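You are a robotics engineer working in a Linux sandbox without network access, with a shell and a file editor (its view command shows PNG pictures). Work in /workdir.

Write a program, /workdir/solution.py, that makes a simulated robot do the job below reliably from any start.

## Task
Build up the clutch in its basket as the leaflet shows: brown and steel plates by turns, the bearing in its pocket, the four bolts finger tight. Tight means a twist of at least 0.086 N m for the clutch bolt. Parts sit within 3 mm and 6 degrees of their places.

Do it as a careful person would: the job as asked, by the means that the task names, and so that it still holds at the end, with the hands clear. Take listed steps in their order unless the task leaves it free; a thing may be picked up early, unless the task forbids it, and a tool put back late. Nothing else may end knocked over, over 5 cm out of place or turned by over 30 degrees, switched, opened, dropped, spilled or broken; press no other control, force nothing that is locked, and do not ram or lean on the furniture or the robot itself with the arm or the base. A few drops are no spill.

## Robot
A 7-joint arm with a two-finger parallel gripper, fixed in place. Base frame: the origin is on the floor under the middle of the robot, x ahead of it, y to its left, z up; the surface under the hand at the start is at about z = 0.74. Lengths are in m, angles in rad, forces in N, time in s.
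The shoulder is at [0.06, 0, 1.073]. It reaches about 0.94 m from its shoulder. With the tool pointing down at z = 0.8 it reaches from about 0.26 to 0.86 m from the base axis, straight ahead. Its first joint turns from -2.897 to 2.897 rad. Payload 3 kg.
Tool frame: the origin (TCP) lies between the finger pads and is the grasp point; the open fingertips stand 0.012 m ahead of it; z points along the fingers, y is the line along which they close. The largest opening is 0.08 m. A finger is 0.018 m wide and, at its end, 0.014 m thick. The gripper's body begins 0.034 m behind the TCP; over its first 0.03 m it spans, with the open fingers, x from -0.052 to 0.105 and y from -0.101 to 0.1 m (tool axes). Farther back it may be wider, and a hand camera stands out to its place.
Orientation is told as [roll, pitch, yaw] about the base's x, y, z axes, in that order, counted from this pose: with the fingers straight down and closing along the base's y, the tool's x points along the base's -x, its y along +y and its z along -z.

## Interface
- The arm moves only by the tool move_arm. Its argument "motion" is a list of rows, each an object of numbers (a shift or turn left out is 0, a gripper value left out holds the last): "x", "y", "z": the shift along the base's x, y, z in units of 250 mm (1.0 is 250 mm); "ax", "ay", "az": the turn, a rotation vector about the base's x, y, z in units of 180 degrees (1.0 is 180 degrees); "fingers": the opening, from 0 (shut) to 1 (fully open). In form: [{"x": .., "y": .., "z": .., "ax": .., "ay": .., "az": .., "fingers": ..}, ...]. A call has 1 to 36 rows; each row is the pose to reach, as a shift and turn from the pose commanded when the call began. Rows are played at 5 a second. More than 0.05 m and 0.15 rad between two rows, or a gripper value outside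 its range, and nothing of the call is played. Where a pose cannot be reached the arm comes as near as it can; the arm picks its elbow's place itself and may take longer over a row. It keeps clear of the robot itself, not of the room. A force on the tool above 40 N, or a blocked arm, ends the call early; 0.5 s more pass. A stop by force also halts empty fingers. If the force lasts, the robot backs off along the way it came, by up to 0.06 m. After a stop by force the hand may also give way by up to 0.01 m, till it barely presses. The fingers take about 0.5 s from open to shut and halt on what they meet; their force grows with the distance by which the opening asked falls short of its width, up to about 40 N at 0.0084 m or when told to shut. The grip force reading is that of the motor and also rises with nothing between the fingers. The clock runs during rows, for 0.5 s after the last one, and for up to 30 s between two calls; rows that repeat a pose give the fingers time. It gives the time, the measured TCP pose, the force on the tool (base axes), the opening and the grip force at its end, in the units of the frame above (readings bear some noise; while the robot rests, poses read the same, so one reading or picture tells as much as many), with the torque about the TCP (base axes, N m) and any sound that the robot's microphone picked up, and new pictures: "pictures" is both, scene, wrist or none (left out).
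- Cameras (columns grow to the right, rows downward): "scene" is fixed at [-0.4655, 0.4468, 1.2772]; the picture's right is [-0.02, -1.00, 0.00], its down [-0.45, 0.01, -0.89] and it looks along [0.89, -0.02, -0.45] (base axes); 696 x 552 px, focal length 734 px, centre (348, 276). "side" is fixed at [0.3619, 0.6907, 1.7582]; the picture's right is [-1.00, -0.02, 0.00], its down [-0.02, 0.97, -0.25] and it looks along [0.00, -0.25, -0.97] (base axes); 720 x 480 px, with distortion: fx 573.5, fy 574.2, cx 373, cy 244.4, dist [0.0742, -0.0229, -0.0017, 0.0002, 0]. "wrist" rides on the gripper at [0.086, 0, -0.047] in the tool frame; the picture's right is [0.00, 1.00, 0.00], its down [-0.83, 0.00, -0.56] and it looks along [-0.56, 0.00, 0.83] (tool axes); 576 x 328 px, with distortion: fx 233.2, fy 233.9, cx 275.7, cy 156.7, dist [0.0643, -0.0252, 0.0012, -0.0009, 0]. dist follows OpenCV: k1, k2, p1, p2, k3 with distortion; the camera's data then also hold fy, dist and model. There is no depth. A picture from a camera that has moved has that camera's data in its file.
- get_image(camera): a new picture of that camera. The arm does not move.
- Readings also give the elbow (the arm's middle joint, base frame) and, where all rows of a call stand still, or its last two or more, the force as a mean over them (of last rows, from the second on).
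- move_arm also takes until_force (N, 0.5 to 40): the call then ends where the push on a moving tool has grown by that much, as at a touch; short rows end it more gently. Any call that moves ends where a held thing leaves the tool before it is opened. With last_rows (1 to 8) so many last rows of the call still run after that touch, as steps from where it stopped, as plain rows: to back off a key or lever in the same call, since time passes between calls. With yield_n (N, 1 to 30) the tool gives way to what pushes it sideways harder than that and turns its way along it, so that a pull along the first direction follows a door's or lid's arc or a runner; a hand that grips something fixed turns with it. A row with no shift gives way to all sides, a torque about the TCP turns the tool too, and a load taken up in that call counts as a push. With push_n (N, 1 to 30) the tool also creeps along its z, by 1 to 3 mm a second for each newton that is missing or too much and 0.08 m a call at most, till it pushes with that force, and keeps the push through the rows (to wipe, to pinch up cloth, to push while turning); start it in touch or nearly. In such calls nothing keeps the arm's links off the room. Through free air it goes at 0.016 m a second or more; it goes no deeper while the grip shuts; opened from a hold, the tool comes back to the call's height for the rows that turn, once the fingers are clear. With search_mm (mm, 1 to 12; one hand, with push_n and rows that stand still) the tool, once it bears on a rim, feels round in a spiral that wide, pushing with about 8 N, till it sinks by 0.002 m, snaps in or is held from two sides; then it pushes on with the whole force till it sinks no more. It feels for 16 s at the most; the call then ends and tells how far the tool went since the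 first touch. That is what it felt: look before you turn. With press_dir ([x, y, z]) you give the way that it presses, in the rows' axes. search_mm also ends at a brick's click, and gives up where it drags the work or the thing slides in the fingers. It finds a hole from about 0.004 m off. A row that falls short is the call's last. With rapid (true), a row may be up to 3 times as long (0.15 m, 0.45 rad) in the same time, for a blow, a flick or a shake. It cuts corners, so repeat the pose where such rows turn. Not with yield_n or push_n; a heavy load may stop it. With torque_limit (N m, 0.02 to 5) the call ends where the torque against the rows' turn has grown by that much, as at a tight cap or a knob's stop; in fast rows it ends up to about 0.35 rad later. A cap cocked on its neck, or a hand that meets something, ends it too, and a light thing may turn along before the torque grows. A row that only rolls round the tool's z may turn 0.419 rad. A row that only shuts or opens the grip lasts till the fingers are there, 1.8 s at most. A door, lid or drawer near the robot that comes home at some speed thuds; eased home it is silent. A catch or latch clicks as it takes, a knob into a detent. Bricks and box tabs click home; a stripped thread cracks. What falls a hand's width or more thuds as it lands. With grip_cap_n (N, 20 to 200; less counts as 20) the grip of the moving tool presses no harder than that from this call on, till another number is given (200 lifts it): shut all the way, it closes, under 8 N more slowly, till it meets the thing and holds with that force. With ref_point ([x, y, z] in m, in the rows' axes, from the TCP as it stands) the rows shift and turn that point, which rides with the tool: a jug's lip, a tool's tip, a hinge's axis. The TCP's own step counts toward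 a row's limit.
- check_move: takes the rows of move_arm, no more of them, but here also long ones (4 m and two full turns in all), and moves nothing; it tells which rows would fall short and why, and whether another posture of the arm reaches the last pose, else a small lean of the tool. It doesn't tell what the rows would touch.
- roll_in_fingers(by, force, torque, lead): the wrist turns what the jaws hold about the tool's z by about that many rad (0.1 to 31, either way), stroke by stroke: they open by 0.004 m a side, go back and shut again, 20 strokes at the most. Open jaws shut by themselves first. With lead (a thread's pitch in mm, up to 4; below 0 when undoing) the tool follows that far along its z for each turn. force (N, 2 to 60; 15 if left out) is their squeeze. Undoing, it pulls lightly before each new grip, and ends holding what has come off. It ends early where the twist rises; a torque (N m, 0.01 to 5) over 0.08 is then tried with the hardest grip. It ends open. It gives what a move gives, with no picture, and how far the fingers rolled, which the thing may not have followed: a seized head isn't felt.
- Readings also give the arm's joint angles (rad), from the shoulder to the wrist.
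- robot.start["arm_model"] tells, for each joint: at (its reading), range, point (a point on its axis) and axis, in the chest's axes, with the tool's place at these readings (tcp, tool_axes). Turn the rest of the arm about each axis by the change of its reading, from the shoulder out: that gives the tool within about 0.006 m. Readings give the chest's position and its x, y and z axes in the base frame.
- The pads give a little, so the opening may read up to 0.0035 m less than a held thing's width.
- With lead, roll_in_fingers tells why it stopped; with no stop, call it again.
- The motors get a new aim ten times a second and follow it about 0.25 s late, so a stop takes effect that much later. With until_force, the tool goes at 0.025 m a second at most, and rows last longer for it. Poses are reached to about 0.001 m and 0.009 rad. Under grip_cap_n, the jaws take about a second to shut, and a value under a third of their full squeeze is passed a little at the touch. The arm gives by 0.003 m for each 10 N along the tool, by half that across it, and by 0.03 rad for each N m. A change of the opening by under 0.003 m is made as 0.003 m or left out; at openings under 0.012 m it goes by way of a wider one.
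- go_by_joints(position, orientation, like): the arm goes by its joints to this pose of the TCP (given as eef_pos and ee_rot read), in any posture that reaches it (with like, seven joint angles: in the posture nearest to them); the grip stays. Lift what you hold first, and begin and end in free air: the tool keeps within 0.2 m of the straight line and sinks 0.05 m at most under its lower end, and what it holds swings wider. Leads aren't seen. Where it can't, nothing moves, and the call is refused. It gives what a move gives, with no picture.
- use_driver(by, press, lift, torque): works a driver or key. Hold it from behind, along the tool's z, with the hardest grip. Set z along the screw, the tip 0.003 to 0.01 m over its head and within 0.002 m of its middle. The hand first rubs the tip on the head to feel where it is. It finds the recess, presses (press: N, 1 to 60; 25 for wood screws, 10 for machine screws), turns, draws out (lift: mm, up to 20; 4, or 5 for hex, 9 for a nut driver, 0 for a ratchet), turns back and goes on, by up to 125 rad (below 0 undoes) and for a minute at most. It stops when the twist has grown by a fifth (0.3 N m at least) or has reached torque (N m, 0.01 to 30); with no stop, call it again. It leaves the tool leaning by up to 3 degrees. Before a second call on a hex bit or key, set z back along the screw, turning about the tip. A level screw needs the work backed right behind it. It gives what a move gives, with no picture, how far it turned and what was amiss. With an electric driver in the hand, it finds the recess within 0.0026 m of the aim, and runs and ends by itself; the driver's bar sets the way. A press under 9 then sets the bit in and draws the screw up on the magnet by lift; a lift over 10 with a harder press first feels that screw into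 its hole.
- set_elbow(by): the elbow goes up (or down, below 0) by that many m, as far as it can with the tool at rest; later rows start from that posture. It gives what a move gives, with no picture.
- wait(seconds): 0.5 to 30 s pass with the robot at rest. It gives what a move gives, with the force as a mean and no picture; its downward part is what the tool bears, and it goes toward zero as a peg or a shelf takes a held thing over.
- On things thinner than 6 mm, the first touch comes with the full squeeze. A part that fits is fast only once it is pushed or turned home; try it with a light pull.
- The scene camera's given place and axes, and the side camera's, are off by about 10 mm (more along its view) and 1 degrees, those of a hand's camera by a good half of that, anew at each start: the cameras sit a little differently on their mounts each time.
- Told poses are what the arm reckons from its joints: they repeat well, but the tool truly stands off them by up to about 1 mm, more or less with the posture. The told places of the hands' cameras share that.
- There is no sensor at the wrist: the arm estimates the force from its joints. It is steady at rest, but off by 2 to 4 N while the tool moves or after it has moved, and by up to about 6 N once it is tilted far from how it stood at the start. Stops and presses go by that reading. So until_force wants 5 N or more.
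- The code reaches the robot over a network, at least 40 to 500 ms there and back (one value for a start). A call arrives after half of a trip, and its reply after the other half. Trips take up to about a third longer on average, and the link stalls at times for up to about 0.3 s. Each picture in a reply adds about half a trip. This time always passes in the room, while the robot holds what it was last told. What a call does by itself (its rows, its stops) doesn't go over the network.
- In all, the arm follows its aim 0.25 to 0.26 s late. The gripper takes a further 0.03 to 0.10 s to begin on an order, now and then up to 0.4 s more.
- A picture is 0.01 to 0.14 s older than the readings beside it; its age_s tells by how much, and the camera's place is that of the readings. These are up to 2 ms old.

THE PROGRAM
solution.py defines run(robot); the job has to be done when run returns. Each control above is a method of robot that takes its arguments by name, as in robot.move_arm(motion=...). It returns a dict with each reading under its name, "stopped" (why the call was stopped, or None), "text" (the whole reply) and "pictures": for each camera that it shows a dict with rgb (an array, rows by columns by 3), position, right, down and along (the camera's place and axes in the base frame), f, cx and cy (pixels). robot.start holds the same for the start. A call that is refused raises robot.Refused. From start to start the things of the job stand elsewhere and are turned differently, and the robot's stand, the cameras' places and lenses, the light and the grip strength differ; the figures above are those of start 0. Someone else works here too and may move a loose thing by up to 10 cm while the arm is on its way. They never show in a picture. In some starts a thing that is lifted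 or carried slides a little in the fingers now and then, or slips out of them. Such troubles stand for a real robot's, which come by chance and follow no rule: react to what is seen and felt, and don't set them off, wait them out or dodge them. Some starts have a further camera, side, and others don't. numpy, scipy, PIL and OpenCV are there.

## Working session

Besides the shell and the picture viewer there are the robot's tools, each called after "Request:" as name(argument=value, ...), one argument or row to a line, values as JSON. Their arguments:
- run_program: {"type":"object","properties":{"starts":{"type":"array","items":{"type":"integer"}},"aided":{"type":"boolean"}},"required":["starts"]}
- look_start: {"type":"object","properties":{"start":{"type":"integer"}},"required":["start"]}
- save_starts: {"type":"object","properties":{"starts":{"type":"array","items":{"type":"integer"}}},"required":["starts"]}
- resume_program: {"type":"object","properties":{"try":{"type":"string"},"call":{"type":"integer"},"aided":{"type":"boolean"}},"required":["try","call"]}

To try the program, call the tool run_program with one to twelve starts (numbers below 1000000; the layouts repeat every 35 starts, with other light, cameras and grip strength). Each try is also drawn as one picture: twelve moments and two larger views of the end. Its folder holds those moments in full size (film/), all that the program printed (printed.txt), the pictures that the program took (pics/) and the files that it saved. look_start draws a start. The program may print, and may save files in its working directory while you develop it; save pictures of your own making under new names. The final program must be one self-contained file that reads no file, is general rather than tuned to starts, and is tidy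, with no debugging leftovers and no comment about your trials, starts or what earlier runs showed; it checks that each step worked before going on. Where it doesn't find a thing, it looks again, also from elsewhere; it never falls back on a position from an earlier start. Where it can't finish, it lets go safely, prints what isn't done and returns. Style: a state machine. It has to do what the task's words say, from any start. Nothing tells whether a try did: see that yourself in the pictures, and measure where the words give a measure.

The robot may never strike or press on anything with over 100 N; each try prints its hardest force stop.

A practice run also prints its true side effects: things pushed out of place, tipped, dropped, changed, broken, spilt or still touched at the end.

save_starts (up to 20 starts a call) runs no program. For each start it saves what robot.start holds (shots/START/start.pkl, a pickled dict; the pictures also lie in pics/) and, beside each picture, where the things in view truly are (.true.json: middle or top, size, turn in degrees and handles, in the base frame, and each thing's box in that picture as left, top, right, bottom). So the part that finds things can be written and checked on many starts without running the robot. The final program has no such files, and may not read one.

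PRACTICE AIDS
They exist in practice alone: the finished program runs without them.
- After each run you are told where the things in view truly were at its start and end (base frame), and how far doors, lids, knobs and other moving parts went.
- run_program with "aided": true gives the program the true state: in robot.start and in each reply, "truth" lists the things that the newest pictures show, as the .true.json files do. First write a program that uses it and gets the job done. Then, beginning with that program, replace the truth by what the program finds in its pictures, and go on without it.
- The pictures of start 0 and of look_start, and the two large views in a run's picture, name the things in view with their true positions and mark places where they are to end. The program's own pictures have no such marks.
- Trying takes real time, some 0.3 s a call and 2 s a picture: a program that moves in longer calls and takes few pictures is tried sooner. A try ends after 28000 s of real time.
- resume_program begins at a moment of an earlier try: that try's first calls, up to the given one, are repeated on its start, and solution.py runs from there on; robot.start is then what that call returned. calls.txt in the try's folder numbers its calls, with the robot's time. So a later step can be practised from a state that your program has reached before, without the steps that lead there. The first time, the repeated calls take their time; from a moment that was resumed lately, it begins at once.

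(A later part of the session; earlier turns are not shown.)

```bash
cd /workdir/dev; cat src/a_geometry.py src/b_shapes.py src/c_parts.py
```

```text
"""Builds up the clutch in its basket, in the order of the leaflet.

The hand camera finds the parts by their colours and measures them by fitting
outline models to the edges in its pictures.  A state machine takes each part
through the same states: find, pick, check the hold, fit, verify.
"""
import itertools
from dataclasses import dataclass, field

import cv2
import numpy as np
from scipy import ndimage
from scipy.optimize import least_squares
from scipy.spatial.transform import Rotation

MM = 0.001
DEG = np.pi / 180
X, Y, Z = np.eye(3)


# ---------------------------------------------------------------- geometry

def turn(vector):
    return Rotation.from_rotvec(vector).as_matrix()


def turn_vector(matrix):
    return Rotation.from_matrix(matrix).as_rotvec()


def length(vector):
    return np.linalg.norm(vector, axis=-1)


def unit(vector):
    return vector / np.maximum(length(vector), 1e-12)[..., None]


def wrap(angle, period=2 * np.pi):
    return (angle + period / 2) % period - period / 2


def heading(vector):
    return np.arctan2(vector[1], vector[0])


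def level(angle):
    """Level unit vector(s) with the given heading."""
    return np.stack([np.cos(angle), np.sin(angle), np.zeros_like(angle)], axis=-1)


def angle_between(a, b):
    return np.arctan2(length(np.cross(a, b)), np.dot(a, b))


def swing(a, b):
    """The shortest rotation that takes direction a to direction b."""
    return turn(unit(np.cross(a, b)) * angle_between(a, b))


def apart(a, b):
    """Distance as seen from above."""
    return length((np.asarray(a) - b)[..., :2])


class Pose:
    """A rigid placement.  pose @ pose chains them, pose(points) places points."""

    def __init__(self, p=(0, 0, 0), R=np.eye(3)):
        self.p = np.array(p, float)
        self.R = np.array(R, float)

    def __matmul__(self, other):
        return Pose(self(other.p), self.R @ other.R)

    def __call__(self, points):
        return np.asarray(points) @ self.R.T + self.p

    def inverse(self):
        return Pose(-self.R.T @ self.p, self.R.T)

    def shifted(self, shift):
        return Pose(self.p + shift, self.R)

    def nudged(self, step):
        return Pose(self.p + step[:3], turn(step[3:]) @ self.R)

    def spun(self, angle):
        """Turned about its own z axis."""
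        return Pose(self.p, self.R @ turn(Z * angle))

    def step_from(self, other):
        return np.r_[self.p - other.p, turn_vector(self.R @ other.R.T)]

    @property
    def axis(self):
        return self.R[:, 2]

    @property
    def yaw(self):
        return heading(self.R[:, 0])

    @property
    def tilt(self):
        return angle_between(self.axis, Z)


def flat_pose(p, yaw=0.0):
    return Pose(p, turn(Z * yaw))


def hand_turn(yaw, lean=0.0):
    """Tool axes: fingers down, the camera facing `yaw`; lean > 0 raises the camera."""
    return turn(Z * yaw) @ np.diag([-1.0, 1.0, -1.0]) @ turn(Y * lean)


class Solid:
    """A convex body, as the planes that bound it."""

    def __init__(self, normals, offsets):
        self.normals, self.offsets = np.asarray(normals, float), np.asarray(offsets, float)

    def placed(self, pose):
        normals = self.normals @ pose.R.T
        return Solid(normals, self.offsets + normals @ pose.p)

    def distance(self, points):
        """A lower bound of the points' distance; negative inside."""
        return (points @ self.normals.T - self.offsets).max(axis=-1)

    def hides(self, points, eye):
        height = points @ self.normals.T - self.offsets + 0.3 * MM
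        rate = (eye - points) @ self.normals.T
        crossing = -height / np.where(np.abs(rate) < 1e-12, 1e-12, rate)
        enter = np.where(rate < 0, crossing, 0).max(axis=1)
        leave = np.where(rate >= 0, crossing, 1).min(axis=1)
        return np.maximum(enter, 0) < leave


def prism(radius, bottom, top, centre=(0, 0, 0), sides=16):
    normals = level(np.arange(sides) * 2 * np.pi / sides)
    return Solid(np.vstack([normals, Z, -Z]), np.r_[radius + normals @ centre, top, -bottom])


def block(low, high):
    return Solid(np.vstack([np.eye(3), -np.eye(3)]), np.r_[high, -np.array(low)])


def arc(radius, centre=(0, 0, 0), start=0.0, end=2 * np.pi, count=24):
    """Points and outward normals of an arc; it runs clockwise round a hole."""
    radial = level(start + (end - start) * (np.arange(count) + 0.5) / count)
    return np.stack([centre + radius * radial, np.sign(end - start) * radial], axis=1)


def hole(radius, centre=(0, 0, 0), count=16):
    return arc(radius, centre, 2 * np.pi, 0.0, count)


def line(a, b, count=4):
    """Points and outward normals of a straight edge that has the body on its left."""
    a, b = np.r_[a, 0], np.r_[b, 0]
    points = a + np.outer((np.arange(count) + 1) / (count + 1), b - a)
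    return np.stack([points, np.tile(unit(np.cross(b - a, Z)), (count, 1))], axis=1)


def mirrored(*curves):
    curve = np.concatenate(curves)
    return np.concatenate([curve, curve * [1, -1, 1]])


def repeated(times, *curves):
    curve = np.concatenate(curves)
    return np.concatenate([curve @ turn(Z * 2 * np.pi * k / times).T for k in range(times)])


class Shape:
    """The edges of a thing in its own axes.

    rims are (curve, height, facing): edges between a side and a face that looks
    up (1) or down (-1).  barrels are (centre, radius, bottom, top): cylinders,
    whose outline depends on where they are seen from.  solids hide edges.
    Without creases, only the silhouette counts.
    """

    def __init__(self, rims, barrels=(), solids=(), creases=True):
        self.points = np.concatenate([curve[:, 0] + Z * z for curve, z, _ in rims])
        self.sides = np.concatenate([curve[:, 1] for curve, _, _ in rims])
        self.faces = np.concatenate([np.tile(Z * up, (len(curve), 1)) for curve, _, up in rims])
        self.barrels, self.solids, self.creases = barrels, solids, creases

    def outline(self, eye):
        """Edge points seen from `eye`, their tangents, and their way out of the body."""
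        side_seen = np.sum((eye - self.points) * self.sides, axis=1) > 0
        face_seen = np.sum((eye - self.points) * self.faces, axis=1) > 0
        seen = side_seen | face_seen if self.creases else side_seen ^ face_seen
        points, tangents = [self.points[seen]], [np.cross(Z, self.sides[seen])]
        outward = [((self.sides + self.faces) * (side_seen ^ face_seen)[:, None])[seen]]
        for centre, radius, bottom, top in self.barrels:
            if apart(eye, centre) > radius:
                spread = np.arccos(radius / apart(eye, centre))
                for radial in level(heading(eye - centre) + np.array([-spread, spread])):
                    heights = np.linspace(bottom, top, 10)[1:-1]
                    points.append(centre + radius * radial + np.outer(heights, Z))
                    tangents.append(np.tile(Z, (len(heights), 1)))
                    outward.append(np.tile(radial, (len(heights), 1)))
        points, tangents, outward = map(np.concatenate, (points, tangents, outward))
        seen = np.ones(len(points), bool)
        for solid in self.solids:
            seen &= ~solid.hides(points, eye)
            if not self.creases:
                seen &= ~solid.hides(points, 2 * points - eye)
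        return points[seen], tangents[seen], outward[seen]


# ------------------------------------------------------- the clutch's parts

POSTS = 25 * MM * level((45 + 90 * np.arange(4)) * DEG)
POST_RADIUS, POST_TOP = 5 * MM, 78.4 * MM
WALL_TOP, HUB_TOP = 50 * MM, 41 * MM
BASE_HALF = 61.7 * MM
BOLT_TIP, BOLT_FLANGE, BOLT_TOP = -12.3 * MM, 1.5 * MM, 10.5 * MM   # from under the flange
ORIGIN = np.zeros(3)


def basket_shape():
    sides = repeated(4, mirrored(line((BASE_HALF, 20 * MM), (BASE_HALF, BASE_HALF), 10)))
    heads = repeated(4, arc(3.8 * MM, (54 * MM, 54 * MM, 0), count=8))
    walls = repeated(8, arc(51.1 * MM, start=12.5 * DEG, end=32.5 * DEG, count=7))
    tops = repeated(4, arc(POST_RADIUS, POSTS[0], count=14), hole(3.03 * MM, POSTS[0], 12))
    wall = block((0.0445, -0.0115, 0.02), (0.0495, 0.0115, 0.0495))
    solids = [prism(0.058, 0.008, 0.018), prism(0.0495, 0.018, 0.021), prism(0.031, 0.02, 0.04)]
    solids += [prism(4.5 * MM, 0.04, POST_TOP, post, 8) for post in POSTS]
    solids += [wall.placed(flat_pose(ORIGIN, (22.5 + 45 * k) * DEG)) for k in range(8)]
    rims = [(sides, 7.5 * MM, 1), (heads, 11.2 * MM, 1), (walls, WALL_TOP, 1),
            (walls, 19 * MM, -1), (tops, POST_TOP, 1)]
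    return Shape(rims, [(post, POST_RADIUS, 0.052, POST_TOP) for post in POSTS], solids)


def brown_plate_shape():
    return Shape([(repeated(
        8, arc(45.8 * MM, start=11 * DEG, end=34 * DEG, count=6),
        arc(33.4 * MM, start=45 * DEG, end=0, count=7),
        line((51.4 * MM, -6.9 * MM), (51.4 * MM, 6.9 * MM)),
        mirrored(line((46 * MM, -6.9 * MM), (51 * MM, -6.9 * MM), 3))), 0, 1)])


def steel_plate_shape():
    return Shape([(repeated(
        8, arc(45 * MM, end=45 * DEG, count=9),
        arc(33.7 * MM, start=35.5 * DEG, end=9.5 * DEG, count=5),
        line((30.2 * MM, 3.65 * MM), (30.2 * MM, -3.65 * MM), 3),
        mirrored(line((30.3 * MM, -3.65 * MM), (32.8 * MM, -3.65 * MM), 3))), 0, 1)])


def pressure_plate_shape():
    face = np.r_[arc(45.2 * MM, count=60), repeated(4, hole(5.5 * MM, POSTS[0]))]
    boss = np.r_[arc(12 * MM), hole(7 * MM)]
    return Shape([(face, 0, 1), (boss, 13.1 * MM, 1)], solids=[prism(11.3 * MM, 0, 13 * MM)])


def lifter_shape():
    end = 24.9 * MM * X
    arm = np.r_[arc(9.6 * MM, end, -90 * DEG, 90 * DEG, 10), hole(5.4 * MM, end, 12),
                mirrored(line((16 * MM, -9.6 * MM), (25 * MM, -9.6 * MM), 3))]
    face = repeated(4, arm @ turn(Z * 45 * DEG).T, arc(17.6 * MM, start=-0.2, end=0.2, count=3))
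    return Shape([(np.r_[face, hole(13.2 * MM)], 0, 1), (hole(8.7 * MM), -4.2 * MM, 1)])


def bearing_shape():
    return Shape([(np.r_[arc(12.8 * MM), hole(10.7 * MM, count=24), arc(7.5 * MM, count=16),
                         hole(4.7 * MM)], 0, 1)])


def spring_shape():
    outer, inner = arc(8.2 * MM), hole(6.2 * MM)
    rims = [(np.r_[outer, inner], 11 * MM * up, up) for up in (1, -1)]
    return Shape(rims, [(ORIGIN, 8.27 * MM, -12 * MM, 12 * MM)], [prism(7.8 * MM, -0.011, 0.011)])


def bolt_shape():
    head, flange, shank = 6.6 * MM, 7.5 * MM, 2.9 * MM
    rims = [(arc(head), BOLT_TOP, 1), (arc(flange), BOLT_FLANGE - 0.5 * MM, 1),
            (arc(flange), 0, -1), (arc(2.3 * MM, count=12), BOLT_TIP, -1)]
    barrels = [(ORIGIN, head, BOLT_FLANGE, BOLT_TOP), (ORIGIN, shank, BOLT_TIP, 0)]
    solids = [prism(radius - 0.2 * MM, low, high) for _, radius, low, high in barrels]
    return Shape(rims, barrels, solids + [prism(flange - 0.3 * MM, 0, BOLT_FLANGE)], creases=False)


BASKET = basket_shape()
```

```bash
cd /workdir/dev; cat src/d_vision.py
```

```text
# ------------------------------------------------------------------ seeing

FINGERTIP = 12 * MM                # ahead of the TCP
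FINGER_WIDTH, FINGER_THICKNESS = 18 * MM, 14 * MM
FINGER_SECTIONS = MM * np.array([  # z, half width, inner and outer face beyond the opening
    [12, 9, 0, 14], [-8, 9, 0, 15], [-8, 9, 7, 16], [-26, 10.5, 17, 26], [-36, 10.5, 12, 26]])
EDGE_CHANNELS = np.array([[1 / 3, 1 / 3, 1 / 3], [1.0, -1.0, 0.0], [0.0, -1.0, 1.0]])


def finger_sections(opening, side):
    """Corners of the cross sections of a finger, in tool axes."""
    return np.array([[[x, side * (opening / 2 + y), z] for x in (-half, half) for y in faces]
                     for z, half, *faces in FINGER_SECTIONS])


def ramp(value, none, full):
    return np.clip((value - none) / (full - none), 0, 1)


def bench_colour(rgb):
    """Log colour of the green bench in a picture: the reference for all other colours."""
    log = np.log(cv2.blur(rgb, (5, 5))[::3, ::3].reshape(-1, 3) + 4)
    over_red, over_blue = log[:, 1] - log[:, 0], log[:, 1] - log[:, 2]
    green = (over_red + over_blue > 0.3) & (over_red > 0.1) & (over_blue > 0)
    return np.median(log[green] if green.sum() > 50 else log, axis=0)


class Colours:
    """How far (0 to 1) pixels have each of the colours that occur on the bench."""

    def __init__(self, rgb, reference):
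        log = np.log(np.maximum(rgb, 0) + 4) - reference
        self.r, self.b = log[..., 0] - log[..., 1], log[..., 2] - log[..., 1]
        self.light = log[..., 1]

    def green(self):
        return ramp(np.hypot(self.r, self.b), 0.2, 0.1)

    def blue(self):
        return ramp(self.b - 0.8 * self.r, 0.05, 0.18) * ramp(self.b, 0.14, 0.24)

    def grey(self):
        neutral = ramp(np.hypot(self.r - 0.27, self.b - 0.15), 0.2, 0.09)
        return neutral * ramp(self.light, -0.55, -0.3)

    def black(self):
        return ramp(self.light, -0.15, -0.5) * ramp(np.abs(self.r - 0.32), 0.27, 0.14) \
            * ramp(np.abs(self.b - 0.14), 0.24, 0.12)

    def gold(self):
        return ramp(-self.b - 1.3 * self.r, -0.36, -0.22) * ramp(self.r, 0.12, 0.22)

    def brown(self):
        return ramp(self.r - self.b, 0.25, 0.42) * ramp(self.r, 0.9, 0.75) * (1 - self.gold())

    def red(self):
        return ramp(self.r + self.b, 0.55, 0.95)


class View:
    """A picture of the hand camera, with the pose and opening of the hand."""

    def __init__(self, picture, tool, opening, mount):
        self.rgb = picture["rgb"].astype(np.float32)
        self.smooth = cv2.GaussianBlur(self.rgb, (0, 0), 0.6)
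        self.reference = bench_colour(self.rgb)
        self.focal = np.array([picture["f"], picture.get("fy", picture["f"])])
        self.centre = np.array([picture["cx"], picture["cy"]])
        self.distortion = np.array(picture.get("dist", np.zeros(5)), float)
        self.tool, self.opening = tool, opening
        self.set_mount(mount)

    def set_mount(self, mount):
        self.camera = self.tool @ mount
        covered = np.zeros(self.rgb.shape[:2], np.uint8)
        for side in (-1, 1):
            corners = self.project(self.tool(finger_sections(self.opening, side)))
            for pair in zip(corners, corners[1:]):
                hull = cv2.convexHull(np.vstack(pair).round().astype(np.int32))
                cv2.fillConvexPoly(covered, hull, 1)
        covered[[0, -1]] = covered[:, [0, -1]] = 1
        self.clear = 1 - cv2.dilate(covered, np.ones((5, 5), np.uint8))

    def project(self, points):
        local = (points - self.camera.p) @ self.camera.R
        depth = np.maximum(local[..., 2], 1e-4)
        x, y = local[..., 0] / depth, local[..., 1] / depth
        k1, k2, p1, p2, k3 = self.distortion
        r2 = np.minimum(x * x + y * y, 2.6)
        gain = 1 + r2 * (k1 + r2 * (k2 + r2 * k3)) + 2 * np.clip(p1 * y + p2 * x, -0.1, 0.1)
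        pixels = np.stack([x * gain + p2 * r2, y * gain + p1 * r2], axis=-1) * self.focal
        return np.clip(pixels + self.centre, -9999, 9999)

    def sample(self, image, pixels, method=cv2.INTER_LINEAR):
        grid = pixels.reshape(-1, *pixels.shape[-2:]).astype(np.float32)
        return cv2.remap(image, grid, None, method).reshape(pixels.shape[:-1] + image.shape[2:])

    def shows(self, pixels):
        return self.sample(self.clear, pixels, cv2.INTER_NEAREST) > 0

    def colours_at(self, points):
        """The colours seen towards points of the room, and which points are in view."""
        pixels = self.project(points)
        return Colours(self.sample(self.smooth, pixels), self.reference), self.shows(pixels)


@dataclass
class Edges:
    """Model points paired with the picture edges found beside them."""
    view: View
    points: np.ndarray
    normals: np.ndarray
    targets: np.ndarray
    weights: np.ndarray

    def errors(self, pose):
        return np.sum((self.targets - self.view.project(pose(self.points))) * self.normals, axis=1)

    def slopes(self, pose):
        """How far each point moves across its edge for a nudge of the pose."""
        camera, points = self.view.camera, pose(self.points)
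        local = (points - camera.p) @ camera.R
        along = -np.sum(self.normals * local[:, :2], axis=1) / local[:, 2]
        shift = np.c_[self.normals, along] * (self.view.focal[0] / local[:, 2:]) @ camera.R.T
        return np.c_[shift, np.cross(points - pose.p, shift)]


def seen_outline(view, shape, pose, covers=()):
    """The outline that a view can show: model points, pixels, normals, which bound the body."""
    points, tangents, outward = shape.outline(pose.inverse()(view.camera.p))
    pixels = view.project(pose(points))
    along = view.project(pose(points + tangents * 1e-4)) - pixels
    normals = unit(along[:, ::-1] * [1, -1])
    way_out = np.sum((view.project(pose(points + outward * 1e-4)) - pixels) * normals, axis=1)
    normals[way_out < 0] *= -1
    seen = view.shows(pixels)
    for solid in covers:
        seen &= ~solid.hides(pose(points), view.camera.p)
    return points[seen], pixels[seen], normals[seen], way_out[seen] != 0


def find_edges(view, shape, pose, reach, covers=(), colour=None):
    """Looks up to `reach` pixels across the outline for the most fitting edges."""
    points, pixels, normals, bounding = seen_outline(view, shape, pose, covers)
    if not len(points):
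        return Edges(view, points, normals, pixels, np.zeros(0))
    steps = np.arange(-reach - 1.5, reach + 1.6, 0.5)
    across = pixels[:, None] + steps[:, None] * normals[:, None]
    along = (normals[:, ::-1] * [1, -1])[:, None]
    profile = sum(view.sample(view.smooth, across + k * along) for k in (-1, 0, 1)) / 3
    brightness = profile.mean(axis=(1, 2))[:, None] + 20
    rise = length((profile[:, 3:-1] - profile[:, 1:-3]) @ EDGE_CHANNELS.T) / brightness
    before, peak, after = rise[:, :-2], rise[:, 1:-1], rise[:, 2:]
    merit = np.where((peak >= before) & (peak > after), peak ** 2 / (peak ** 2 + 0.06 ** 2), 0)
    if colour is not None:
        likeness = colour(Colours(profile, view.reference))
        drop = likeness[:, :-6] - likeness[:, 6:]
        merit[bounding] *= np.clip(0.15 + 3 * drop[bounding], 0, 1)
    best = np.argmax(merit * np.exp(-0.5 * (steps[3:-3] / reach) ** 2), axis=1)
    chosen = np.arange(len(points)), best
    bend = np.minimum(before[chosen] - 2 * peak[chosen] + after[chosen], -1e-9)
    offset = steps[3:-3][best] + np.clip(0.25 * (before[chosen] - after[chosen]) / bend, -0.5, 0.5)
    return Edges(view, points, normals, pixels + offset[:, None] * normals, merit[chosen])


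@dataclass
class Fit:
    pose: Pose
    quality: float            # share of the visible outline that lies on edges
    count: int                # outline points in view
    information: np.ndarray   # inverse covariance of the pose, from the pictures alone


def spread(xy, z, tilt, yaw):
    """Uncertainty of a pose, in mm and degrees."""
    return np.array([xy * MM, xy * MM, z * MM, tilt * DEG, tilt * DEG, yaw * DEG])


def fit_shape(views, shape, guess, doubt, reaches=(5, 3, 2, 1.5), covers=(), colour=None):
    """Moves a shape from `guess`, which is uncertain by `doubt`, onto the edges in the views."""
    pose, prior = guess, np.diag(doubt ** -2.0)
    for reach in reaches:
        found = [find_edges(view, shape, pose, reach, covers, colour) for view in views]
        merits = np.concatenate([edges.weights for edges in found])
        for tolerance in reach * np.array([1.0, 0.6, 0.4, 0.4]):
            errors = np.concatenate([edges.errors(pose) for edges in found])
            slopes = np.concatenate([edges.slopes(pose) for edges in found])
            weights = merits / (1 + (errors / tolerance) ** 2) ** 2 / (0.5 * reach) ** 2
            information = slopes.T @ (slopes * weights[:, None])
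            pull = slopes.T @ (weights * errors) - prior @ pose.step_from(guess)
            pose = pose.nudged(np.linalg.solve(information + prior, pull))
    quality = np.sum(merits * np.exp(-0.5 * (errors / 0.7) ** 2)) / max(len(merits), 20)
    return Fit(pose, float(quality), len(merits), information)


def slide_onto_edges(view, shape, guess, reach, covers=()):
    """Shifts a pose across the view, by up to `reach` pixels, to where its outline fits best."""
    _, pixels, normals, _ = seen_outline(view, shape, guess, covers)
    if not len(pixels):
        return guess
    channels = np.log(cv2.GaussianBlur(view.rgb, (0, 0), 1.2) + 20) @ EDGE_CHANNELS.T
    slopes = [slope.astype(np.float32) for slope in np.gradient(channels, axis=(1, 0))]
    steps = np.arange(-reach, reach + 0.1, 1.5)
    shifts = np.array(list(itertools.product(steps, steps)))
    rise = length(sum(view.sample(slope, shifts[:, None] + pixels) * normals[:, [axis]]
                      for axis, slope in enumerate(slopes)))
    best = shifts[np.argmax(np.mean(rise / (rise + 0.04), axis=1))]
    depth = view.camera.inverse()(guess(shape.points.mean(axis=0)))[2]
    return guess.shifted(view.camera.R[:, :2] @ (best / view.focal * depth))


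class Plan:
    """A level grid of points in the room, on which pictures are compared with stencils."""

    def __init__(self, frame, half_x, half_y, cell):
        self.frame, self.cell = frame, cell
        self.local = self.grid(half_x, half_y)
        self.points = frame(self.local)

    def grid(self, *halves):
        x, y = (np.arange(-round(h / self.cell), round(h / self.cell) + 1) for h in halves)
        return np.stack(np.broadcast_arrays(x[:, None], y, 0), axis=-1) * self.cell

    def means(self, values, weights, stencil):
        """The weighted mean of `values` under a stencil, for each place of its middle."""
        kernel = (stencil / stencil.sum()).astype(np.float32)
        total, weight = (cv2.filter2D(layer.astype(np.float32), -1, kernel,
                                      borderType=cv2.BORDER_CONSTANT)
                         for layer in (values * weights, weights))
        return total / np.maximum(weight, 0.6)


def find_basket(view, height):
    """The best place for a square blue base under a round grey body, and how well it fits."""
    plan = Plan(flat_pose([*view.tool.p[:2], height + 7 * MM]), 0.45, 0.45, 2.5 * MM)
    colours, seen = view.colours_at(plan.points)
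    blue, green = colours.blue(), colours.green()
    patch = plan.grid(0.11, 0.11)
    body = plan.means(np.maximum(colours.grey(), colours.black()), seen, length(patch) < 0.055)
    best = 0.0, None
    for yaw in np.arange(0, 90, 3) * DEG:
        square = np.abs(patch @ turn(Z * yaw)).max(axis=-1) - BASE_HALF
        corners = plan.means(blue - green, seen, (square < 0) & (length(patch) > 0.063))
        border = plan.means(green - blue, seen, (square > 0) & (square < 10 * MM))
        score = body * np.maximum(corners, 0) * np.maximum(border, 0)
        if score.max() > best[0]:
            place = plan.points.reshape(-1, 3)[score.argmax()]
            best = float(score.max()), flat_pose([*place[:2], height], yaw)
    return best


def solve_mount(views, fits, mount, basket, told):
    """The camera's mount and the basket's pose that explain the fits of several views best."""
    seen = [view.camera.inverse() @ fit.pose for view, fit in zip(views, fits)]
    arm_noise = np.diag(spread(0.3, 0.3, 0.08, 0.08) ** 2)
    scales = [np.linalg.cholesky(np.linalg.inv(np.linalg.inv(fit.information) + arm_noise)).T
              for fit in fits]

    def errors(step):
        trial_mount, trial_basket = mount.nudged(step[:6]), basket.nudged(step[6:])
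        terms = [scale @ (view.tool @ trial_mount @ pose).step_from(trial_basket)
                 for view, pose, scale in zip(views, seen, scales)]
        return np.concatenate([*terms, trial_mount.step_from(told) / spread(6, 6, 0.7, 0.7),
                               trial_basket.axis[:2] / (0.03 * DEG)])

    step = least_squares(errors, np.zeros(12), x_scale=MM, loss="soft_l1", f_scale=2.0).x
    basket = basket.nudged(step[6:])
    return mount.nudged(step[:6]), flat_pose(basket.p, basket.yaw)
```

```bash
cd /workdir/dev; cat src/f_arm.py src/g_bench.py
```

```text
# ------------------------------------------------------------------ moving

SHOULDER = np.array([0.06, 0.0, 1.073])
UPPER_ARM, FOREARM, FOREARM_SET, ARM_REACH = 0.327, 0.393, 12 * DEG, 0.712
WRIST_BEHIND, WRIST_ASIDE = 0.207, 0.088
TWIST_RANGE = -108 * DEG, 198 * DEG     # of the hand's yaw against the arm's heading
MAX_ROWS = 36


class Setback(Exception):
    """A step did not work; the state machine decides how to go on."""


def box_points(*spans, gap=12 * MM):
    axes = [np.linspace(a, b, int(np.ceil(abs(b - a) / gap)) + 1) for a, b in spans]
    return np.array(list(itertools.product(*axes)))


HAND_BODY = np.vstack([
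    box_points((-0.022, 0.022), (-0.102, 0.102), (-0.035, -0.035)),
    box_points((-0.03, 0.03), (-0.104, 0.104), (-0.07, -0.12), gap=0.03),
    box_points((-0.052, -0.052), (-0.02, 0.02), (-0.052, -0.09), gap=0.02),
    box_points((0.098, 0.098), (-0.017, 0.017), (-0.046, -0.046)),
    box_points((0.078, 0.115), (-0.017, 0.017), (-0.062, -0.085), gap=0.02),
    *(arc(0.055, Z * z, count=12)[:, 0] for z in (-0.13, -0.18, -0.23, -0.28))])


def finger_points(opening):
    points = []
    for side in (-1, 1):
        sections = finger_sections(opening, side)
        shares = np.linspace(0, 1, 4)
        weights = np.array([np.kron([1 - u, u], [1 - v, v]) for u in shares for v in shares])
        for a, b in zip(sections, sections[1:]):
            points += [weights @ (a + share * (b - a)) for share in (0, 0.33, 0.67)]
    return np.vstack(points)


def bearing_of(point):
    """The heading of the arm when it reaches for a point."""
    return heading(point - SHOULDER)


def twist_of(pose):
    """The hand's yaw against the arm's heading, counted as the last joint has to turn it."""
    upright = swing(pose.axis, -Z) @ pose.R
    middle = np.mean(TWIST_RANGE)
    return wrap(heading(-upright[:, 0]) - bearing_of(pose.p) - middle) + middle


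def within_reach(pose, spare=0.0):
    """Whether the arm can take a pose with its elbow up and its wrist bent the usual way."""
    flange = pose.p - WRIST_BEHIND * pose.axis - SHOULDER
    wrist = flange - WRIST_ASIDE * unit(flange - (flange @ pose.axis) * pose.axis)
    span = length(wrist)
    if not (0.2 < span < ARM_REACH - spare and TWIST_RANGE[0] < twist_of(pose) < TWIST_RANGE[1]):
        return False
    dip = FOREARM_SET - np.arcsin(wrist[2] / span) \
        + np.arccos((FOREARM ** 2 + span ** 2 - UPPER_ARM ** 2) / (2 * FOREARM * span))
    _, sideways, up = pose.axis @ turn(Z * heading(wrist)) @ turn(Y * dip)
    return np.hypot(sideways, up) > 0.25 and -up > -0.3 * abs(sideways)


def route(start, goal):
    """Poses on the straight way to a goal, turning the way that the last joint allows."""
    twists = np.array([twist_of(start), twist_of(goal)])
    yaws = twists + np.unwrap([bearing_of(start.p), bearing_of(goal.p)])
    leans = np.array([turn_vector(swing(-Z, pose.axis)) for pose in (start, goal)])
    sweep = np.hypot(yaws[1] - yaws[0], length(leans[1] - leans[0]))
    count = int(np.ceil(max(sweep / 0.13, length(goal.p - start.p) / 0.025, 1)))
    blends = [np.array([1 - k / count, k / count]) for k in range(1, count + 1)]
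    return [Pose(w @ [start.p, goal.p], turn(w @ leans) @ hand_turn(w @ yaws)) for w in blends]


def pieces(start, goal, step):
    """Poses on the straight way to a goal, `step` apart at most."""
    whole = goal.step_from(start)
    count = int(np.ceil(max(length(whole[:3]) / step, length(whole[3:]) / 0.13, 1) - 1e-6))
    return [start.nudged(whole * k / count) for k in range(1, count + 1)]


def row_to(start, pose):
    step = pose.step_from(start) / np.repeat([0.25, np.pi], 3)
    return dict(zip(("x", "y", "z", "ax", "ay", "az"), map(float, step)))


class Arm:
    """The robot's controls in terms of poses.  `aim` is what was asked, `pose` what is read."""

    def __init__(self, robot):
        self.robot = robot
        self.note(robot.start)
        self.aim = self.pose
        camera = robot.start["pictures"]["wrist"]
        axes = Rotation.from_matrix(np.transpose([camera[k] for k in ("right", "down", "along")]))
        self.mount = self.pose.inverse() @ Pose(camera["position"], axes.as_matrix())

    def note(self, reply):
        self.reply = reply
        turned = Rotation.from_euler("xyz", reply["ee_rot"]).as_matrix()
        self.pose = Pose(reply["eef_pos"], turned @ hand_turn(0))
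        self.force = np.array(reply["ft_force"])
        self.opening = reply["gripper_width"]
        return reply

    def call(self, control, **arguments):
        """Uses a control that leaves the arm where it sees fit."""
        self.note(getattr(self.robot, control)(**arguments))
        self.aim = self.pose
        return self.reply

    def can_follow(self, poses):
        sparse = poses[::-len(poses) // MAX_ROWS][::-1]
        try:
            reply = self.robot.check_move(motion=[row_to(self.aim, pose) for pose in sparse])
        except self.robot.Refused:
            return False
        return "would fall short" not in reply

    def play(self, poses, opening=None, **options):
        """Plays poses as rows; tells why it stopped early, if it did."""
        while poses:
            turns = [length(pose.step_from(self.aim)[3:]) for pose in poses[:MAX_ROWS]]
            count = next((k for k, angle in enumerate(turns) if angle > 2.9), len(turns))
            rows = [row_to(self.aim, pose) for pose in poses[:count]]
            if opening is not None:
                rows = [dict(row, fingers=float(np.clip(opening / 0.08, 0, 1))) for row in rows]
            self.note(self.robot.move_arm(motion=rows, **options))
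            self.aim, poses = poses[count - 1], poses[count:]
            if self.reply["stopped"]:
                self.aim = self.pose
                return self.reply["stopped"]
        return None

    def move(self, goal, step=0.04, rest=0, **options):
        return self.play(pieces(self.aim, goal, step) + [goal] * rest, **options)

    def set_fingers(self, opening, **options):
        return self.play([self.aim] * 2, opening, **options)

    def settle_at(self, goal):
        """Gets as close to a pose as the motors' steps of 1 mm and half a degree allow."""
        grain = np.repeat([MM, 0.5 * DEG], 3)
        for _ in range(3):
            steps = goal.step_from(self.pose) / grain
            if np.abs(steps).max() < 0.62:
                break
            self.move(self.aim.nudged(np.round(steps) * grain), rest=3)

    def view(self):
        picture = self.robot.get_image(camera="wrist")["pictures"]["wrist"]
        return View(picture, self.pose, self.opening, self.mount)


# --------------------------------------------------------------- the bench

BENCH_HALF = 0.3                   # of the area around the basket that holds the parts
CLUTTER = 27 * MM                  # no rack or loose part stands higher
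BASKET_BULK = [block((-0.063, -0.063, -1), (0.063, 0.063, 0.012)), prism(0.06, -1, 0.02),
               prism(0.052, -1, WALL_TOP), prism(0.035, -1, 0.09)]


class Bench:
    """What is known of the work place.  Its axes are the basket's, x away from the robot."""

    def __init__(self, basket):
        self.views = []
        self.front, self.back = -BENCH_HALF, 0.19
        self.place(basket)

    def place(self, basket):
        self.basket, self.height = basket, basket.p[2]
        self.bulk = [solid.placed(basket) for solid in BASKET_BULK]
        self.covers = [solid.placed(basket) for solid in BASKET.solids]

    def holds(self, points):
        x, y, _ = np.moveaxis(self.basket.inverse()(points), -1, 0)
        return (x > self.front - 0.01) & (x < self.back + 0.005) & (np.abs(y) < BENCH_HALF)

    def distance(self, points, solids=None):
        """How far points are from the basket and from the leaflet that leans at the back."""
        x, _, z = np.moveaxis(self.basket.inverse()(points), -1, 0)
        from_leaflet = (self.back - x) * np.cos(20 * DEG) + z * np.sin(20 * DEG)
        return np.min([from_leaflet] + [s.distance(points) for s in solids or self.bulk], axis=0)

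    def clearance(self, points):
        """How far points are from everything that stands or may stand on the bench."""
        return np.minimum(self.distance(points), points[..., 2] - self.height - CLUTTER)

    def emptiness(self, points):
        """How surely points lie in free air: some picture shows bare bench behind them."""
        looks = [view.colours_at(points) for view in self.views]
        return np.max([colours.green() * seen for colours, seen in looks], axis=0)

    def find_ends(self):
        """Where the bare bench ends: at its edge in front and at the leaflet behind."""
        plan = Plan(self.basket, BENCH_HALF, 0.15, 2 * MM)
        x, bare = plan.local[:, 0, 0], self.emptiness(plan.points).mean(axis=1) > 0.25
        ends = ~bare & (np.abs(x) > 0.1)
        self.front, self.back = x[ends & (x < 0)].max(initial=x[0]), x[ends & (x > 0)].min(initial=x[-1])


class Pilot:
    """Takes the hand across the bench, clear of everything on it, and looks at things."""

    def __init__(self, arm, bench):
        self.arm, self.bench = arm, bench
        self.load = np.zeros((0, 3))     # points of what is held, in tool axes

    def bulk(self, opening):
        return np.vstack([HAND_BODY, finger_points(opening)[::3], self.load])

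    def overfly(self, way, points):
        """Raises the poses of a way as far as they need; None if that is not enough."""
        lifts = np.arange(0, 0.13, 0.008)
        heights = []
        for pose in way:
            clear = self.bench.clearance(pose(points) + lifts[:, None, None] * Z).min(axis=1) > 0.008
            if not clear.any():
                return None
            heights.append(pose.p[2] + lifts[clear.argmax()])
        rows = np.arange(len(way))
        fall = 0.015 * np.maximum(np.abs(rows - rows[:, None]) - 2, 0)
        heights = np.max(heights - fall, axis=1)
        return [Pose([*pose.p[:2], z], pose.R) for pose, z in zip(way, heights)]

    def path_to(self, goal, opening):
        """Up, across and down to a goal: straight, or else turning over the bench's middle."""
        start, points = self.arm.aim, self.bulk(max(opening, self.arm.opening))
        middle = self.bench.basket([-0.04, self.bench.basket.inverse()(goal.p)[1] / 2, 0.14])
        turning = [Pose(middle, turn(Z * (bearing_of(middle) - bearing_of(end.p)))
                        @ swing(end.axis, -Z) @ end.R) for end in (start, goal)]
        for stops in ([start, goal], [start, *turning, goal]):
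            way = [start] + [pose for a, b in zip(stops, stops[1:]) for pose in route(a, b)]
            way = self.overfly(way, points)
            if way is not None:
                stops = [start, *way, goal]
                path = [pose for a, b in zip(stops, stops[1:]) if length(b.step_from(a)) > 1e-6
                        for pose in pieces(a, b, 0.04)] or [goal]
                if self.arm.can_follow(path):
                    return path
        return None

    def travel(self, goal, opening=None):
        """Goes to a pose, with the fingers as given or unchanged; False if no way leads there."""
        path = self.path_to(goal, opening or 0)
        if path is None:
            return False
        if self.arm.play(path + [goal] * 3, opening):
            raise Setback(f"the arm was stopped on its way: {self.arm.reply['stopped']}")
        return True

    def viewpoints(self, target, distance, others, steep):
        """Poses that show a target, the best first: near, and unlike the other views."""
        mount, now, points = self.arm.mount, self.arm.aim, self.bulk(0.08)
        choices = []
        for twist, lean, far in itertools.product(np.arange(-90, 181, 45) * DEG, (0, 0.3, 0.55),
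                                                  (1, 1.25, 1.5)):
            R = hand_turn(bearing_of(target) + twist, lean)
            pose = Pose(target - R @ mount(Z * distance * far), R)
            camera = pose @ mount
            if within_reach(pose, 0.005) and self.bench.clearance(pose(points)).min() > 0.01:
                likeness = [angle_between(camera.axis, unit(target - v.camera.p)) for v in others]
                hidden = any(s.hides(target[None], camera.p)[0] for s in self.bench.bulk
                             if s.distance(target) > 0)
                cost = (0.15 * abs(twist_of(pose) - twist_of(now)) + 2 * (far - 1) + 3 * hidden
                        + (1.5 * (0.55 - lean) if steep else 0.3 * lean)
                        + 2 * max(0.75 - min(likeness, default=1), 0))
                choices.append((cost, pose))
        return [pose for _, pose in sorted(choices, key=lambda choice: choice[0])]

    def look(self, target, distance=0.14, others=(), steep=False):
        for pose in self.viewpoints(target, distance, others, steep)[:8]:
            if self.travel(pose, None if len(self.load) else 0.08):
                return self.snap()
        raise Setback("no viewpoint is within reach")

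    def snap(self):
        view = self.arm.view()
        if not len(self.load):
            self.bench.views = self.bench.views[-11:] + [view]
        return view

    def survey(self):
        """Pictures of the whole bench."""
        stations = [(-0.13, 0.18), (-0.13, 0), (-0.13, -0.18), (0.08, -0.18), (0.1, 0), (0.08, 0.18)]
        views = [self.look(self.bench.basket([x, y, 0]), 0.23, steep=True) for x, y in stations]
        self.bench.views = list(views)
        self.bench.find_ends()
        return views


def spot_basket(arm, height):
    """Yields likely poses of the basket, from the first picture and then from other places."""
    view = View(arm.robot.start["pictures"]["wrist"], arm.pose, arm.opening, arm.mount)
    first = bearing_of(arm.pose.p)
    for offset, reach in itertools.product((0, 0.4, -0.4, 0.8, -0.8), (0.55, 0.68)):
        score, basket = find_basket(view, height)
        if score > 0.15:
            quarters = np.round((bearing_of(basket.p) - basket.yaw) / (90 * DEG))
            yield basket.spun(quarters * 90 * DEG)
        place = [*SHOULDER[:2], height + 0.3] + reach * level(first + offset)
        goal = Pose(place, hand_turn(first + offset))
        arm.move(Pose([*arm.aim.p[:2], place[2]], arm.aim.R))
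        arm.play(route(arm.aim, goal) + [goal] * 3)
        view = arm.view()


def measure_basket(arm, basket):
    """The basket's exact pose, which also calibrates the camera; None if it is not there."""
    told, views, fits = arm.mount, [], []
    for distance, twist, lean in [(0.2, 0, 0), (0.15, -90, 0), (0.15, 0, 0), (0.16, 0, -0.3),
                                  (0.15, 90, 0), (0.125, 90, 0.55), (0.15, 180, 0)]:
        R = hand_turn(bearing_of(basket.p) + twist * DEG, lean)
        goal = Pose(basket(Z * 0.035) - R @ arm.mount(Z * distance), R)
        arm.play(route(arm.aim, goal) + [goal] * 3, 0.08)
        view = arm.view()
        guess = slide_onto_edges(view, BASKET, basket, 24 if len(views) < 2 else 9)
        fit = fit_shape([view], BASKET, guess, spread(6, 6, 1, 2), (7, 5, 3, 2, 1.5))
        if fit.quality > 0.3:
            views, fits = views + [view], fits + [fit]
            arm.mount, basket = solve_mount(views, fits, arm.mount, basket, told)
        elif len(views) < 2:
            break
    if len(views) >= 5:
        return basket
    arm.mount = told
    return None
```

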